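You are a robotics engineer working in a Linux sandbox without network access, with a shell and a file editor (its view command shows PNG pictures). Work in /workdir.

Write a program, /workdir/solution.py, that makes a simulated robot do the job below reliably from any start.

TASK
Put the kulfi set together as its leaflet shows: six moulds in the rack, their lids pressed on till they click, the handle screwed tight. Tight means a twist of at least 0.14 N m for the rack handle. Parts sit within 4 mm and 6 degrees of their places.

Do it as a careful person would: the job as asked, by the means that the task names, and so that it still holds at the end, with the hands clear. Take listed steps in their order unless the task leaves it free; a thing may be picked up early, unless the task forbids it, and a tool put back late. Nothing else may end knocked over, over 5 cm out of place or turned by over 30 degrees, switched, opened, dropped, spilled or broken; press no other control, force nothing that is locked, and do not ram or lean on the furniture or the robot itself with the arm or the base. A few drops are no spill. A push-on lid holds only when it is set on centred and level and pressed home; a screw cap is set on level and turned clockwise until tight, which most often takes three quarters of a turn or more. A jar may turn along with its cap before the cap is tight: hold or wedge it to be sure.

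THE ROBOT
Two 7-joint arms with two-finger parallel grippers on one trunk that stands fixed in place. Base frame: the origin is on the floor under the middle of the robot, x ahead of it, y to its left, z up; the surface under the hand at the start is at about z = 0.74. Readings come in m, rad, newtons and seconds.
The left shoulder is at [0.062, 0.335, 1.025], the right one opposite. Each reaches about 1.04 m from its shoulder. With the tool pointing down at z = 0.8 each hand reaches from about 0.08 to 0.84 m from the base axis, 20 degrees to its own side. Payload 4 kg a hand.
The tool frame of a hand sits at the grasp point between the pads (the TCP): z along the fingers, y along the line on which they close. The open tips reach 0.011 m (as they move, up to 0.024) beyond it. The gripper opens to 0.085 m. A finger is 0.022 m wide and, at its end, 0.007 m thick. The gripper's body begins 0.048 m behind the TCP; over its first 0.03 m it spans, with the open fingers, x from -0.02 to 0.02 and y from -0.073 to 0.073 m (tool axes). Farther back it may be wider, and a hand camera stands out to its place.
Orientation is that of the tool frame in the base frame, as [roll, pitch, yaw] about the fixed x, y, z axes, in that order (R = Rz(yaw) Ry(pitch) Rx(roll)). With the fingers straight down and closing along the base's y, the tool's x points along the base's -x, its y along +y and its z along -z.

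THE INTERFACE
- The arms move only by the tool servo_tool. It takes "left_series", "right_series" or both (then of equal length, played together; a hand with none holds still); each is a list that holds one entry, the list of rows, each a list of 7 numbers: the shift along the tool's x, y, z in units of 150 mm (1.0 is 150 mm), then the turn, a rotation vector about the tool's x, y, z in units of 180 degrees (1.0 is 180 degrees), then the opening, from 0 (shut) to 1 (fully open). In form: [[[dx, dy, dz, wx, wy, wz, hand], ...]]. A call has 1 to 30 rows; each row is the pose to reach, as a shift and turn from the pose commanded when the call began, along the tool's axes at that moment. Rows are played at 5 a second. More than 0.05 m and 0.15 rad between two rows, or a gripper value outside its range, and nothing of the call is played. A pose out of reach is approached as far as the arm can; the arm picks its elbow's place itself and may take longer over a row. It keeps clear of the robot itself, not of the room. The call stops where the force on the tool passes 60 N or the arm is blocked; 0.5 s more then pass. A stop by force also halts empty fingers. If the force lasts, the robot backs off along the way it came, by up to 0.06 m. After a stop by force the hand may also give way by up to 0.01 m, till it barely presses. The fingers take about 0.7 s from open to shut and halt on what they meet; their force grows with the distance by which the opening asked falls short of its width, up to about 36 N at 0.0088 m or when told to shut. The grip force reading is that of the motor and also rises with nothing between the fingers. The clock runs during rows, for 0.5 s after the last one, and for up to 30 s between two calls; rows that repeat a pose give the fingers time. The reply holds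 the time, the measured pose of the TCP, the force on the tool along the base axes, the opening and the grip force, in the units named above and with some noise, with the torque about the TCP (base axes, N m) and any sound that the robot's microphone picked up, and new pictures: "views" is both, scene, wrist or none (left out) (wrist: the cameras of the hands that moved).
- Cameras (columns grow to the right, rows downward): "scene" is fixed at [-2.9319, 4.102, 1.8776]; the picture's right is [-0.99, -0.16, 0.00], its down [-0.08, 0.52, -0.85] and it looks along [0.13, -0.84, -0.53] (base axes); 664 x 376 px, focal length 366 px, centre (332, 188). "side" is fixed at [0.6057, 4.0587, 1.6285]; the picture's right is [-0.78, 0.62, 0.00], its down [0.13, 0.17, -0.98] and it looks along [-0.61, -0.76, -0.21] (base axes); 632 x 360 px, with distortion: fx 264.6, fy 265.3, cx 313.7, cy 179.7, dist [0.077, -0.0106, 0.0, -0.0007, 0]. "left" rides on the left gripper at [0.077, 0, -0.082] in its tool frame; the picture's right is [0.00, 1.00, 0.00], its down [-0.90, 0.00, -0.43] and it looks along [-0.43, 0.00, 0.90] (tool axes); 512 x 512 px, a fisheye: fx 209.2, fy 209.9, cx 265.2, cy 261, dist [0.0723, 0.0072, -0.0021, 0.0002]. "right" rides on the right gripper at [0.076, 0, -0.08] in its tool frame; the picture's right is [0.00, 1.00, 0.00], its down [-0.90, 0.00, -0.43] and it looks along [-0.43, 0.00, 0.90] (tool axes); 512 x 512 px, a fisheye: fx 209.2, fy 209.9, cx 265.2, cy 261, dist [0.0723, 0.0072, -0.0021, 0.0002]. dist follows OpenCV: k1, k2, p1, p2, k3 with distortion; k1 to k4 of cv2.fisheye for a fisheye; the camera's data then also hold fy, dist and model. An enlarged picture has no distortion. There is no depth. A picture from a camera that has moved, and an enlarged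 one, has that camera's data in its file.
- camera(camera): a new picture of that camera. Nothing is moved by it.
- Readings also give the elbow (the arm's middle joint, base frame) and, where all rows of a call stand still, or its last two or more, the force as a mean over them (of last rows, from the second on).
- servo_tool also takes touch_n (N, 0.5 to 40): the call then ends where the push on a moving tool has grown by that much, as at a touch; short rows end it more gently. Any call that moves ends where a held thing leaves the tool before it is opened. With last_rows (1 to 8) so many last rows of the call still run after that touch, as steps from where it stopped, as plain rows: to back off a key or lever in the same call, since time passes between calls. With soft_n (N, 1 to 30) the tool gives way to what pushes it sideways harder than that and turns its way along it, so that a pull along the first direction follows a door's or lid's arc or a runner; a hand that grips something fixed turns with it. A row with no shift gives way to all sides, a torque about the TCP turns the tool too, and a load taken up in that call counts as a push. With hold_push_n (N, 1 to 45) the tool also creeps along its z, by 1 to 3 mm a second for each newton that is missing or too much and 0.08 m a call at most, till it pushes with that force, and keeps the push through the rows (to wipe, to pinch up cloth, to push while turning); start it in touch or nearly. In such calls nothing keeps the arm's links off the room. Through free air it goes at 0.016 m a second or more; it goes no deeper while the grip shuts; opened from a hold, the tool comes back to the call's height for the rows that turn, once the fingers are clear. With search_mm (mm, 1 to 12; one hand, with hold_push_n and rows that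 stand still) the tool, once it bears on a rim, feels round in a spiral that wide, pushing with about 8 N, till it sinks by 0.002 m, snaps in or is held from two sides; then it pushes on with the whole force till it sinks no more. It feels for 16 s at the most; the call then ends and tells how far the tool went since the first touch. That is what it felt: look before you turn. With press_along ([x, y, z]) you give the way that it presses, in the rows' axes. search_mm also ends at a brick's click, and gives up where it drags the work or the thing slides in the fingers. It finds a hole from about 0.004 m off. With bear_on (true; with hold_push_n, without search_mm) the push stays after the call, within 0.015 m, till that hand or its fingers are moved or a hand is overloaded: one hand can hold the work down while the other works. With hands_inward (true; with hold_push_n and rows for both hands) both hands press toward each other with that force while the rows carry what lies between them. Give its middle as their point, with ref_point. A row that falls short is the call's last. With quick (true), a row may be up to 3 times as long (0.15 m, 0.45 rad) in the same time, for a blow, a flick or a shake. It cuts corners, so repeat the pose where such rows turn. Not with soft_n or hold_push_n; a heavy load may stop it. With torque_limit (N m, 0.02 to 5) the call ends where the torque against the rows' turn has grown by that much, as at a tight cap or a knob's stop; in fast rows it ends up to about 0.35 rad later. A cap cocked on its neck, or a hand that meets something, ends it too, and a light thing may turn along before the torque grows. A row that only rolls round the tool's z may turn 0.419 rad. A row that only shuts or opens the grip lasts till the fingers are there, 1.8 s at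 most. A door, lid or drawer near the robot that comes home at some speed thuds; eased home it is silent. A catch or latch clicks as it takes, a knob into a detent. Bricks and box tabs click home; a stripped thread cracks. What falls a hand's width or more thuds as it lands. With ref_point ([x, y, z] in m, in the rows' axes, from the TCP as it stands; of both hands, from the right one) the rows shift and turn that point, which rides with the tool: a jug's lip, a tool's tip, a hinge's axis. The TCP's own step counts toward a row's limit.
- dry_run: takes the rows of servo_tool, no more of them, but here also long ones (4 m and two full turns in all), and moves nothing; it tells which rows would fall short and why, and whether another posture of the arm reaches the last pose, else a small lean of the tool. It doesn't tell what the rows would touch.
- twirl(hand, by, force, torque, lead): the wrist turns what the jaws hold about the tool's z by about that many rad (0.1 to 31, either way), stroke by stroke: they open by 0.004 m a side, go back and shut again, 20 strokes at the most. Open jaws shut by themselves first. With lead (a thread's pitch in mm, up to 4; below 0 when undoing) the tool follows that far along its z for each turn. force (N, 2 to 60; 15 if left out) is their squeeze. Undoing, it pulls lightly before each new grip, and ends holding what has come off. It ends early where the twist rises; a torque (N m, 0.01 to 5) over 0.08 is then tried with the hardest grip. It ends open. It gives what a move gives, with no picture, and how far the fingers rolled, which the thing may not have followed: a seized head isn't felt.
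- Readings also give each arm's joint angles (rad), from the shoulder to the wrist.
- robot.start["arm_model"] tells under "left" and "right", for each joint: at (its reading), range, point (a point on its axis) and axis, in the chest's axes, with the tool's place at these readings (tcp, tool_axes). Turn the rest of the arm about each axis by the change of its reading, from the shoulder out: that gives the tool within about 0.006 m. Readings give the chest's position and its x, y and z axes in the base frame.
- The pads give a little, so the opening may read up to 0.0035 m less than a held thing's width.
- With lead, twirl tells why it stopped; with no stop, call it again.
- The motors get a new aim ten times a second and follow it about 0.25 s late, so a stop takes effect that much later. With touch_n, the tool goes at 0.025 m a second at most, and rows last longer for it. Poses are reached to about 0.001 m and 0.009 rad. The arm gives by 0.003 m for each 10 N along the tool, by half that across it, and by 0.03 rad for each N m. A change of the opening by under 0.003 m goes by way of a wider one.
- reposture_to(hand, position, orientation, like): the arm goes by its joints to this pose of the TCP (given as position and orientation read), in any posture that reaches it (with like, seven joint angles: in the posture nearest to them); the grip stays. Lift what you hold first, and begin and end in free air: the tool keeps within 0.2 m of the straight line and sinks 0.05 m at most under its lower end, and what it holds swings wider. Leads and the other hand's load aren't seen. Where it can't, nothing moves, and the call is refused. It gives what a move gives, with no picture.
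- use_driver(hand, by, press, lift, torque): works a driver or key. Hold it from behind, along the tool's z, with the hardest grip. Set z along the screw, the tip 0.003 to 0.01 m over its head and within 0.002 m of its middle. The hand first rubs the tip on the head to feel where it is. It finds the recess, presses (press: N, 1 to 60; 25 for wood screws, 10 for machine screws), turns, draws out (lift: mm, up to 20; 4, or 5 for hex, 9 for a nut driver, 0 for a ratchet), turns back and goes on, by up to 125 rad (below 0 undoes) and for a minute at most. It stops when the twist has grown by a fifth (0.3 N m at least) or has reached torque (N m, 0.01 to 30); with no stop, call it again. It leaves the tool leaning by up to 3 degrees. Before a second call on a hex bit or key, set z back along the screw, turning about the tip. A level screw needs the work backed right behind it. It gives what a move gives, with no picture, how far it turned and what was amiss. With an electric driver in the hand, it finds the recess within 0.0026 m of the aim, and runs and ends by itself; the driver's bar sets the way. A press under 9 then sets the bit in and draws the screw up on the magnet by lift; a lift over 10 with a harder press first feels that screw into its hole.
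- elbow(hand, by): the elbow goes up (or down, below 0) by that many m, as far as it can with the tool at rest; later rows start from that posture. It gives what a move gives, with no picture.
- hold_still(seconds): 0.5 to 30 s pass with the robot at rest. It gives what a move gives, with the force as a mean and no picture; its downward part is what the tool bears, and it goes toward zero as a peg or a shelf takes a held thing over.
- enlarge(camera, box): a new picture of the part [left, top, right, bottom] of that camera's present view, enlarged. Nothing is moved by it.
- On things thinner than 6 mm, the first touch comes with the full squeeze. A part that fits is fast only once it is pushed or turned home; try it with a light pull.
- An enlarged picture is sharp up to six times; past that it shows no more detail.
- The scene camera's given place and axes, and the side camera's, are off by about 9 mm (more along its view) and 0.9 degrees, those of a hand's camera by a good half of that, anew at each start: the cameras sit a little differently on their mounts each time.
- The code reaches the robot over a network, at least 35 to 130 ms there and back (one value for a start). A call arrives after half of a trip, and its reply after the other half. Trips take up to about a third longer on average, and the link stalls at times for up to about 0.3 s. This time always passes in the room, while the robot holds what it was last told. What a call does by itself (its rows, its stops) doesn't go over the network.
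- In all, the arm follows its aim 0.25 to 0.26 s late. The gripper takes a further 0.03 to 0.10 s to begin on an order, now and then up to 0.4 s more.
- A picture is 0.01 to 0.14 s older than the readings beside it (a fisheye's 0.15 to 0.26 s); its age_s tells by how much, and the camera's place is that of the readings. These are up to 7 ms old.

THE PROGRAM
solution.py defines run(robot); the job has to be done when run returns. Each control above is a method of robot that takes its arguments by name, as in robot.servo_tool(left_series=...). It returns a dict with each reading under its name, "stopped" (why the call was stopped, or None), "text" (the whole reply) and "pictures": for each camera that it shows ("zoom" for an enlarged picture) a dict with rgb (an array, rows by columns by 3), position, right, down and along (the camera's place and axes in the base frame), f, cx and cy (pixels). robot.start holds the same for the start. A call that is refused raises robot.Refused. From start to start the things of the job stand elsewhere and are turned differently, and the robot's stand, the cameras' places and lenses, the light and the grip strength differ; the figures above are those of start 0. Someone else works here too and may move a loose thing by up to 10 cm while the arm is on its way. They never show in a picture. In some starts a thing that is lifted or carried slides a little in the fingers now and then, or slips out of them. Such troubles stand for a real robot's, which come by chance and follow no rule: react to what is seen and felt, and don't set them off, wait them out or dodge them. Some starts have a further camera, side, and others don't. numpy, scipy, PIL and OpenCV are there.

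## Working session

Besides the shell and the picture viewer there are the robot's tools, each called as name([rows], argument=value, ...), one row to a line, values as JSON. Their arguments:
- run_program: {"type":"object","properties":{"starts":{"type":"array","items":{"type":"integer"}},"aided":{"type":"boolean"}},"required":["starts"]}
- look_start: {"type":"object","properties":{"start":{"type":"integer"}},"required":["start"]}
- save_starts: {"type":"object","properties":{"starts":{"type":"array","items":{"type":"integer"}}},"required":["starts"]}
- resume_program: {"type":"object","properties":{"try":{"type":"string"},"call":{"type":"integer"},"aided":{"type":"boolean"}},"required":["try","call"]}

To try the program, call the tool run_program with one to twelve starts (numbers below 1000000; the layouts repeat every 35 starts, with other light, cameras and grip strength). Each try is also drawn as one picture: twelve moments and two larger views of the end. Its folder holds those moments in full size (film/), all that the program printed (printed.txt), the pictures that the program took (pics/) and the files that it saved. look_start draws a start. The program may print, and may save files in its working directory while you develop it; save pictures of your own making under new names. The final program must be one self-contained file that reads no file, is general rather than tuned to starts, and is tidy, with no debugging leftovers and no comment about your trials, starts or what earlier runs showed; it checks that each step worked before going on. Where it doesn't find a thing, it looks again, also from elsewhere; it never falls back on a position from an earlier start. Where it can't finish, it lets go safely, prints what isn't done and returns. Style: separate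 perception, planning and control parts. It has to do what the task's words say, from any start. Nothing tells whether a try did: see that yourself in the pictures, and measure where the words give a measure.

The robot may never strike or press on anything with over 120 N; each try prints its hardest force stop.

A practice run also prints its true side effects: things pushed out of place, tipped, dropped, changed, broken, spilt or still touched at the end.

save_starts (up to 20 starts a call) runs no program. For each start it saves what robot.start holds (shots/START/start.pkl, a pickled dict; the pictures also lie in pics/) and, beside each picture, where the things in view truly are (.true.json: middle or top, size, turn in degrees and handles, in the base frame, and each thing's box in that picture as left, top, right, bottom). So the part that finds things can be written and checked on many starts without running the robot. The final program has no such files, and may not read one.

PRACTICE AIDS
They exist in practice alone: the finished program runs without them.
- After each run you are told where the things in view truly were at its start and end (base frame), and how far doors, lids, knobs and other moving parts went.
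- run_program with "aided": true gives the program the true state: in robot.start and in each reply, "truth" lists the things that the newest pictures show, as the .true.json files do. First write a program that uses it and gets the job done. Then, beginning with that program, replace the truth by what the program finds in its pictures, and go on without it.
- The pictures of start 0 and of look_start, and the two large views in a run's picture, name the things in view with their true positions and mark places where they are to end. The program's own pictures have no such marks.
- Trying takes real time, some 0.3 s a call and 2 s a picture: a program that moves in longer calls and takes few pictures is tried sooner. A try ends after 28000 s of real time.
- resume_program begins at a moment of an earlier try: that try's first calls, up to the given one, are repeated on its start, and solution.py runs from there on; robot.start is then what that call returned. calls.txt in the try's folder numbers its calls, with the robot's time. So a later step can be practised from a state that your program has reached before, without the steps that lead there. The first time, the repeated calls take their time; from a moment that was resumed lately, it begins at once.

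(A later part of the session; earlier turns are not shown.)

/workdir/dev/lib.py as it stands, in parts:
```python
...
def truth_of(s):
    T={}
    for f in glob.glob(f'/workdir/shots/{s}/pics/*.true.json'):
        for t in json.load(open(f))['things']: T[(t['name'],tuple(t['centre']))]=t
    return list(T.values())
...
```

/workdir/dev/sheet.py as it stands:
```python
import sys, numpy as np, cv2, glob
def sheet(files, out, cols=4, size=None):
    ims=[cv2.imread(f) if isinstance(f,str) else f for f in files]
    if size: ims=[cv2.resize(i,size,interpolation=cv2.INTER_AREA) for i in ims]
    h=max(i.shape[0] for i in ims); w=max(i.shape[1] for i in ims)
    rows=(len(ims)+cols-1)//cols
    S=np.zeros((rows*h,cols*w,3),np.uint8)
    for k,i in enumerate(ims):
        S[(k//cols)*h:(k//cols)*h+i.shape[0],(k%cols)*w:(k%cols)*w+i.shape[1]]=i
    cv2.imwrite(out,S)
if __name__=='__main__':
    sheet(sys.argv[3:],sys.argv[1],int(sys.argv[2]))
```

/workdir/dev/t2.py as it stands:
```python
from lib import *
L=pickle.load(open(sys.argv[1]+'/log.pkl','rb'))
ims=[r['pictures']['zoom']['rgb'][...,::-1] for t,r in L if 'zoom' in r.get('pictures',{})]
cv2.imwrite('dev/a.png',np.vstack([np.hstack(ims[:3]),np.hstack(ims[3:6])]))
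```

run_program(starts=[2], aided=true)

```text
start 2: the program ran to its end; ended at 259 s after 46 calls; force stops 0; side effects: none; picture: runs/011_start2/film.png
truly, at the start (base frame, m): kulfi rack middle [0.534, -0.128, 0.773], turned -98.0 degrees; kulfi mould middle [0.463, 0.033, 0.752], turned -178.0 degrees; kulfi mould middle [0.522, -0.29, 0.752], turned -36.0 degrees; kulfi mould middle [0.566, 0.045, 0.752], turned -178.0 degrees; kulfi mould middle [0.608, -0.338, 0.752], turned -19.0 degrees; kulfi mould middle [0.72, 0.05, 0.752], turned 163.0 degrees; kulfi mould middle [0.692, -0.329, 0.752], turned -39.0 degrees; green mould lid middle [0.789, -0.054, 0.747], turned -49.0 degrees; yellow mould lid middle [0.791, -0.325, 0.747], turned -170.0 degrees; pink mould lid middle [0.581, 0.156, 0.747], turned -136.0 degrees; green mould lid middle [0.431, -0.399, 0.747], turned 178.0 degrees; yellow mould lid middle [0.339, 0.105, 0.747], turned 101.0 degrees; pink mould lid middle [0.716, -0.07, 0.747], turned 14.0 degrees; rack handle middle [0.808, 0.065, 0.783], turned -11.0 degrees; crown cover middle [0.715, 0.255, 0.747], turned -90.0 degrees; pan support middle [0.595, 0.38, 0.766], turned -90.0 degrees
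truly, at the end (base frame, m): kulfi rack middle [0.536, -0.128, 0.773], turned 17.0 degrees; kulfi mould middle [0.463, 0.033, 0.752], turned -178.0 degrees; kulfi mould middle [0.522, -0.29, 0.752], turned -36.0 degrees; kulfi mould middle [0.566, 0.045, 0.752], turned -178.0 degrees; kulfi mould middle [0.608, -0.338, 0.752], turned -19.0 degrees; kulfi mould middle [0.72, 0.05, 0.752], turned 163.0 degrees; kulfi mould middle [0.692, -0.329, 0.752], turned -39.0 degrees; green mould lid middle [0.789, -0.054, 0.747], turned -49.0 degrees; yellow mould lid middle [0.791, -0.325, 0.747], turned -170.0 degrees; pink mould lid middle [0.581, 0.156, 0.747], turned -136.0 degrees; green mould lid middle [0.431, -0.399, 0.747], turned 178.0 degrees; yellow mould lid middle [0.339, 0.105, 0.747], turned 101.0 degrees; pink mould lid middle [0.716, -0.07, 0.747], turned 14.0 degrees; rack handle middle [0.536, -0.128, 0.837], turned 108.0 degrees; kulfi leaflet middle [0.951, -0.191, 0.873], turned -87.0 degrees; crown cover middle [0.715, 0.255, 0.747], turned -90.0 degrees
ed in row 6 (left hand): the force on the tool changed by as much as was asked; the commanded pose now lies on the row's line, as far along as the tool got
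[-0.0002 -0.0001  0.062 ] ["stopped in row 6 (left hand): the force on the tool changed by as much as was asked; the commanded pose now lies on the row's line, as far along as the tool got"]
 left err [0. 0. 0.] [0. 0. 0.] F [-0.17, -0.07, 0.31] w 0.0315 20.6 q [ 1.1   0.73  0.39  1.47 -0.08  0.57 -0.44]
   truth rack handle [0.533, -0.128, 0.845] -11.0 0
 left err [-0.1  0.   0. ] [0. 0. 0.] F [-0.08, -0.14, 0.17] w 0.0515 0.0 q [ 1.1   0.73  0.39  1.47 -0.08  0.57 -0.44]
[]
   truth rack handle [0.533, -0.128, 0.845] -11.0 0
   truth rack handle [0.533, -0.128, 0.845] -11.0 0
 left err [ 0.5  0.1 -0.2] [3. 4. 3.] F [0.1, -0.3, 0.5] w 0.0515 0.1 q [ 0.83  0.97  0.2   0.69 -0.16  1.5  -0.1 ]
 left err [ 0.3  0.1 -0.1] [2. 5. 3.] F [0.6, -0.1, -0.1] w 0.0515 0.2 q [ 0.83  0.99  0.19  0.78 -0.16  1.39 -0.1 ]
0 60.9 ['fingers rolled: 6.004', 'strokes: 3'] None [-0.0008  0.0001  0.1452] [0.03, 0.0, -0.02] [0.0, 0.5, 0.3] 0.0479 2.513
   truth rack handle [0.533, -0.128, 0.844] 5.0 0
   rack [0.533, -0.128, 0.773] -98.0 0
1 93.3 ['fingers rolled: 6.004', 'strokes: 3'] None [-0.0013 -0.0002  0.1444] [0.03, 0.0, -0.02] [0.6, 0.1, 0.1] 0.0479 2.232
   truth rack handle [0.533, -0.128, 0.842] 21.0 0
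   rack [0.533, -0.128, 0.773] -98.0 0
2 125.3 ['fingers rolled: 6.004', 'strokes: 3'] None [-0.0005 -0.0005  0.1435] [0.02, -0.02, 0.03] [0.1, 0.2, -0.1] 0.0479 1.967
   truth rack handle [0.533, -0.129, 0.841] 38.0 0
   rack [0.533, -0.129, 0.773] -99.0 0
3 157.6 ['fingers rolled: 6.004', 'strokes: 3'] None [-0.0008  0.0008  0.1425] [0.0, -0.03, -0.01] [-0.7, -0.3, 0.4] 0.0479 1.703
   truth rack handle [0.533, -0.128, 0.84] 54.0 0
   rack [0.533, -0.128, 0.773] -99.0 0
4 190.0 ['fingers rolled: 6.004', 'strokes: 3'] None [-0.0004  0.0008  0.1412] [0.01, -0.04, 0.0] [-0.1, 0.0, -0.1] 0.0479 1.433
   truth rack handle [0.534, -0.127, 0.839] 71.0 0
   rack [0.534, -0.127, 0.773] -101.0 0
5 222.6 ['fingers rolled: 6.004', 'strokes: 3'] None [-0.0002  0.0013  0.1412] [-0.01, -0.03, 0.0] [1.0, -0.7, -0.3] 0.0479 1.161
   truth rack handle [0.534, -0.126, 0.838] 88.0 0
   rack [0.534, -0.126, 0.773] -101.0 0
6 258.6 ['fingers rolled: 6.004', 'strokes: 4'] None [0.001  0.0012 0.1423] [0.02, -0.02, 0.02] [0.5, 0.2, -0.1] 0.0479 0.902
   truth rack handle [0.536, -0.128, 0.837] 108.0 0
   rack [0.536, -0.128, 0.773] 17.0 0
```

```bash
cd /workdir && cut -c1-260 runs/011_start2/printed.txt | head -40; python dev/t2.py runs/011_start2
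```

```text
[0.808 0.065 0.74 ]
[ 0.4086 -0.1491 -0.9004]
repo left dt 7.9 maxdq 2.39 like [ 0.53  0.51  0.25  1.44 -0.18  0.76  0.11] dq [-0.01  0.   -0.02 -0.01  0.02  0.   -0.02] err [ 0.3 -0.1 -0.3] zmin 0.981 ymin 0.119 None
 left err [ 0.2 -0.1 -0.5] [-1.  0.  0.] F [0.0, 0.6, -0.3] w 0.0591 0.1 q [ 0.4   1.    0.18  0.87 -0.22  0.84  0.12]
   truth rack handle [0.808, 0.065, 0.783] -11.0 0
 left err [-0.   0.7 -0.3] [-1.  0.  0.] F [0.6, 0.2, 0.0] w 0.0591 0.1 q [ 0.4   1.06  0.16  0.94 -0.22  0.71  0.14]
 left err [-0.   0.6  0.2] [-1.  0.  0.] F [0.0, -0.24, 0.06] w 0.0315 20.9 q [ 0.4   1.06  0.16  0.94 -0.22  0.71  0.14]
 left err [ 0.1  0.3 -0.7] [-1.  0.  0.] F [0.6, 0.2, -1.0] w 0.0315 20.8 q [ 0.46  0.83  0.22  1.09 -0.23  0.78  0.12]
   truth rack handle [0.758, 0.065, 0.882] -11.0 0
   rack [0.534, -0.128, 0.773] -98.0 0
 left err [ 0.2  0.5 -0.4] [ 1. -2.  2.] F [0.8, 0.2, -0.7] w 0.0315 21.0 q [ 1.11  0.66  0.41  1.4  -0.07  0.72 -0.44]
   rack [0.534, -0.128, 0.773] -98.0 0
 left err [-1.4 -0.7 -0.6] [-1.  0.  0.] F [0.0, 0.3, -0.8] w 0.0315 21.0 q [ 1.1   0.72  0.39  1.46 -0.08  0.6  -0.44]
   truth rack handle [0.532, -0.129, 0.856] -11.0 0
 left err [-0.2 -0.1 12. ] [-0. -2.  1.] F [-0.1, 0.7, 0.4] w 0.0315 20.6 q [ 1.1   0.73  0.39  1.47 -0.08  0.57 -0.44]
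  stopped: stopped in row 6 (left hand): the force on the tool changed by as much as was asked; the commanded pose now lies on the row's line, as far along as the tool got
[-0.0002 -0.0001  0.062 ] ["stopped in row 6 (left hand): the force on the tool changed by as much as was asked; the commanded pose now lies on the row's line, as far along as the tool got"]
 left err [0. 0. 0.] [0. 0. 0.] F [-0.17, -0.07, 0.31] w 0.0315 20.6 q [ 1.1   0.73  0.39  1.47 -0.08  0.57 -0.44]
   truth rack handle [0.533, -0.128, 0.845] -11.0 0
 left err [-0.1  0.   0. ] [0. 0. 0.] F [-0.08, -0.14, 0.17] w 0.0515 0.0 q [ 1.1   0.73  0.39  1.47 -0.08  0.57 -0.44]
[]
   truth rack handle [0.533, -0.128, 0.845] -11.0 0
   truth rack handle [0.533, -0.128, 0.845] -11.0 0
 left err [ 0.5  0.1 -0.2] [3. 4. 3.] F [0.1, -0.3, 0.5] w 0.0515 0.1 q [ 0.83  0.97  0.2   0.69 -0.16  1.5  -0.1 ]
 left err [ 0.3  0.1 -0.1] [2. 5. 3.] F [0.6, -0.1, -0.1] w 0.0515 0.2 q [ 0.83  0.99  0.19  0.78 -0.16  1.39 -0.1 ]
0 60.9 ['fingers rolled: 6.004', 'strokes: 3'] None [-0.0008  0.0001  0.1452] [0.03, 0.0, -0.02] [0.0, 0.5, 0.3] 0.0479 2.513
   truth rack handle [0.533, -0.128, 0.844] 5.0 0
   rack [0.533, -0.128, 0.773] -98.0 0
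1 93.3 ['fingers rolled: 6.004', 'strokes: 3'] None [-0.0013 -0.0002  0.1444] [0.03, 0.0, -0.02] [0.6, 0.1, 0.1] 0.0479 2.232
   truth rack handle [0.533, -0.128, 0.842] 21.0 0
   rack [0.533, -0.128, 0.773] -98.0 0
2 125.3 ['fingers rolled: 6.004', 'strokes: 3'] None [-0.0005 -0.0005  0.1435] [0.02, -0.02, 0.03] [0.1, 0.2, -0.1] 0.0479 1.967
   truth rack handle [0.533, -0.129, 0.841] 38.0 0
   rack [0.533, -0.129, 0.773] -99.0 0
3 157.6 ['fingers rolled: 6.004', 'strokes: 3'] None [-0.0008  0.0008  0.1425] [0.0, -0.03, -0.01] [-0.7, -0.3, 0.4] 0.0479 1.703
   truth rack handle [0.533, -0.128, 0.84] 54.0 0
   rack [0.533, -0.128, 0.773] -99.0 0
4 190.0 ['fingers rolled: 6.004', 'strokes: 3'] None [-0.0004  0.0008  0.1412] [0.01, -0.04, 0.0] [-0.1, 0.0, -0.1] 0.0479 1.433
   truth rack handle [0.534, -0.127, 0.839] 71.0 0
   rack [0.534, -0.127, 0.773] -101.0 0
```

```bash
cd /workdir; df -h . | tail -1; ls runs/011_start2/pics | head -8; cat > dev/t1.py <<'E'
from lib import *
A=[];names={}
for s in range(20):
    st=pickle.load(open(f'/workdir/shots/{s}/start.pkl','rb')); A.append(np.r_[st['chest position'],np.ravel(st['chest axes'])])
    for t in truth_of(s): names.setdefault(t['name'],[]).append(t['centre']+t['size'])
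print(np.min(A,0),np.max(A,0))
for n,v in names.items(): print(n,len(v),np.min(v,0),np.max(v,0))
print(st['arm_model']['left']['range'])
K=None
L=pickle.load(open('runs/011_start2/log.pkl','rb'))
for t,r in L[1:8]: print(t,[k for k in r if k!='truth'][:30] if not r.get('pictures') else 'pic')
E
python dev/t1.py; python - <<'E'
import cv2,numpy as np
a=cv2.imread('/workdir/shots/0/pics/000_scene.png'); b=cv2.imread('/workdir/shots/0/pics/000_side.png')
if a is None:
    import glob; print(glob.glob('/workdir/shots/0/pics/*'))
E
```

```text
/dev/vda        252G  1.7G   80G   3% /
000_left.json
000_left.png
000_right.json
000_right.png
000_scene.json
000_scene.png
000_side.json
000_side.png
[-0.0002 -0.0002  1.0247  1.     -0.0002  0.      0.      1.      0.      0.      0.      1.    ] [0.0002 0.0002 1.025  1.     0.     0.     0.0002 1.     0.     0.     0.     1.    ]
kulfi rack 20 [ 0.43  -0.242  0.773  0.172  0.172  0.066] [ 0.751 -0.109  0.773  0.172  0.172  0.066]
kulfi mould 120 [ 0.418 -0.436  0.752  0.035  0.035  0.086] [0.799 0.102 0.752 0.035 0.035 0.086]
green mould lid 40 [ 0.351 -0.538  0.747  0.043  0.043  0.015] [0.854 0.201 0.747 0.043 0.043 0.015]
yellow mould lid 40 [ 0.311 -0.54   0.747  0.043  0.043  0.015] [0.893 0.207 0.747 0.043 0.043 0.015]
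pink mould lid 40 [ 0.338 -0.513  0.747  0.043  0.043  0.015] [0.868 0.213 0.747 0.043 0.043 0.015]
rack handle 18 [ 0.399 -0.384  0.783  0.032  0.032  0.086] [0.867 0.184 0.783 0.032 0.032 0.086]
kulfi leaflet 1 [ 0.917 -0.21   0.873  0.42   0.193  0.265] [ 0.917 -0.21   0.873  0.42   0.193  0.265]
pan support 16 [0.595 0.28  0.766 0.186 0.186 0.052] [0.695 0.38  0.766 0.186 0.186 0.052]
crown cover 15 [0.715 0.155 0.747 0.044 0.044 0.015] [0.815 0.255 0.747 0.044 0.044 0.015]
[[-3.05433, 3.05433], [-2.19911, 2.19911], [-3.05433, 3.05433], [0.03491, 2.53073], [-3.05433, 3.05433], [-2.04204, 2.04204], [-3.05433, 3.05433]]
 ['stopped', 'text', 't', 'left_position', 'left_orientation', 'left_wrist_force', 'left_wrist_torque', 'left_grip_width', 'left_grip_force', 'left_joint angles', 'left_elbow', 'right_position', 'right_orientation', 'right_wrist_force', 'right_wrist_torque', 'right_grip_width', 'right_grip_force', 'right_joint angles', 'right_elbow', 'chest position', 'chest axes', 'pictures']
 pic
 ['stopped', 'text', 't', 'left_position', 'left_orientation', 'left_wrist_force', 'left_wrist_torque', 'left_grip_width', 'left_grip_force', 'left_joint angles', 'left_elbow', 'right_position', 'right_orientation', 'right_wrist_force', 'right_wrist_torque', 'right_grip_width', 'right_grip_force', 'right_joint angles', 'right_elbow', 'chest position', 'chest axes', 'pictures']
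 ['stopped', 'text', 't', 'left_position', 'left_orientation', 'left_wrist_force', 'left_wrist_torque', 'left_grip_width', 'left_grip_force', 'left_joint angles', 'left_elbow', 'right_position', 'right_orientation', 'right_wrist_force', 'right_wrist_torque', 'right_grip_width', 'right_grip_force', 'right_joint angles', 'right_elbow', "left joints allow a turn about the tool's z of", 'chest position', 'chest axes', 'pictures']
handle pic
 ['stopped', 'text', 't', 'left_position', 'left_orientation', 'left_wrist_force', 'left_wrist_torque', 'left_grip_width', 'left_grip_force', 'left_joint angles', 'left_elbow', 'right_position', 'right_orientation', 'right_wrist_force', 'right_wrist_torque', 'right_grip_width', 'right_grip_force', 'right_joint angles', 'right_elbow', "left joints allow a turn about the tool's z of", 'chest position', 'chest axes', 'pictures']
 ['stopped', 'text', 't', 'left_position', 'left_orientation', 'left_wrist_force', 'left_mean force', 'left_wrist_torque', 'left_grip_width', 'left_grip_force', 'left_joint angles', 'left_elbow', 'right_position', 'right_orientation', 'right_wrist_force', 'right_mean force', 'right_wrist_torque', 'right_grip_width', 'right_grip_force', 'right_joint angles', 'right_elbow', "left joints allow a turn about the tool's z of", 'chest position', 'chest axes', 'pictures']
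```

View /workdir/runs/011_start2/film.png

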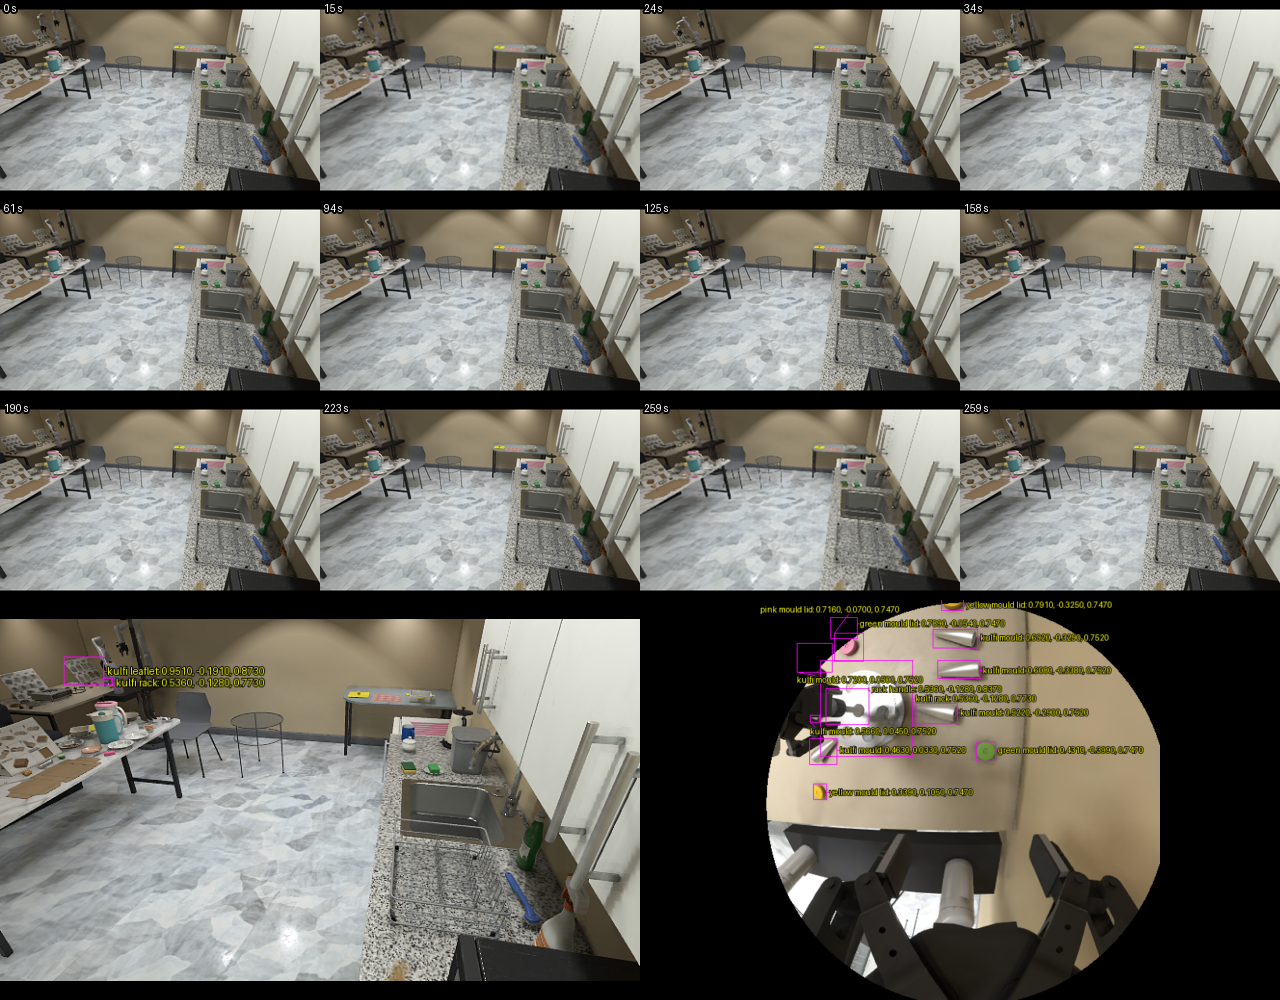

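```bash
cd /workdir && ls runs/011_start2/pics | tail -8; ls shots/0/pics; python - <<'E'
import cv2,numpy as np,pickle
o=[]
for s in (0,3,5):
    st=pickle.load(open(f'/workdir/shots/{s}/start.pkl','rb'))
    for k in ('scene','side'):
        p=st['pictures'].get(k)
        if p is None: continue
        d=np.array([0.2,0,1.05])-p['position']; u=p['cx']+p['f']*(d@p['right'])/(d@p['along']); v=p['cy']+p['f']*(d@p['down'])/(d@p['along'])
        c=cv2.getRectSubPix(p['rgb'][...,::-1].copy(),(128,128),(float(u),float(v)))
        o.append(cv2.resize(c,None,fx=3,fy=3,interpolation=cv2.INTER_CUBIC))
cv2.imwrite('dev/a.png',np.hstack(o[:4]))
E
```

```text
053_scene.json
053_scene.png
054_scene.json
054_scene.png
055_zoom.json
055_zoom.png
056_zoom.json
056_zoom.png
000_left.json
000_left.png
000_left.true.json
000_right.json
000_right.png
000_right.true.json
000_scene.json
000_scene.png
000_scene.true.json
000_side.json
000_side.png
000_side.true.json
```

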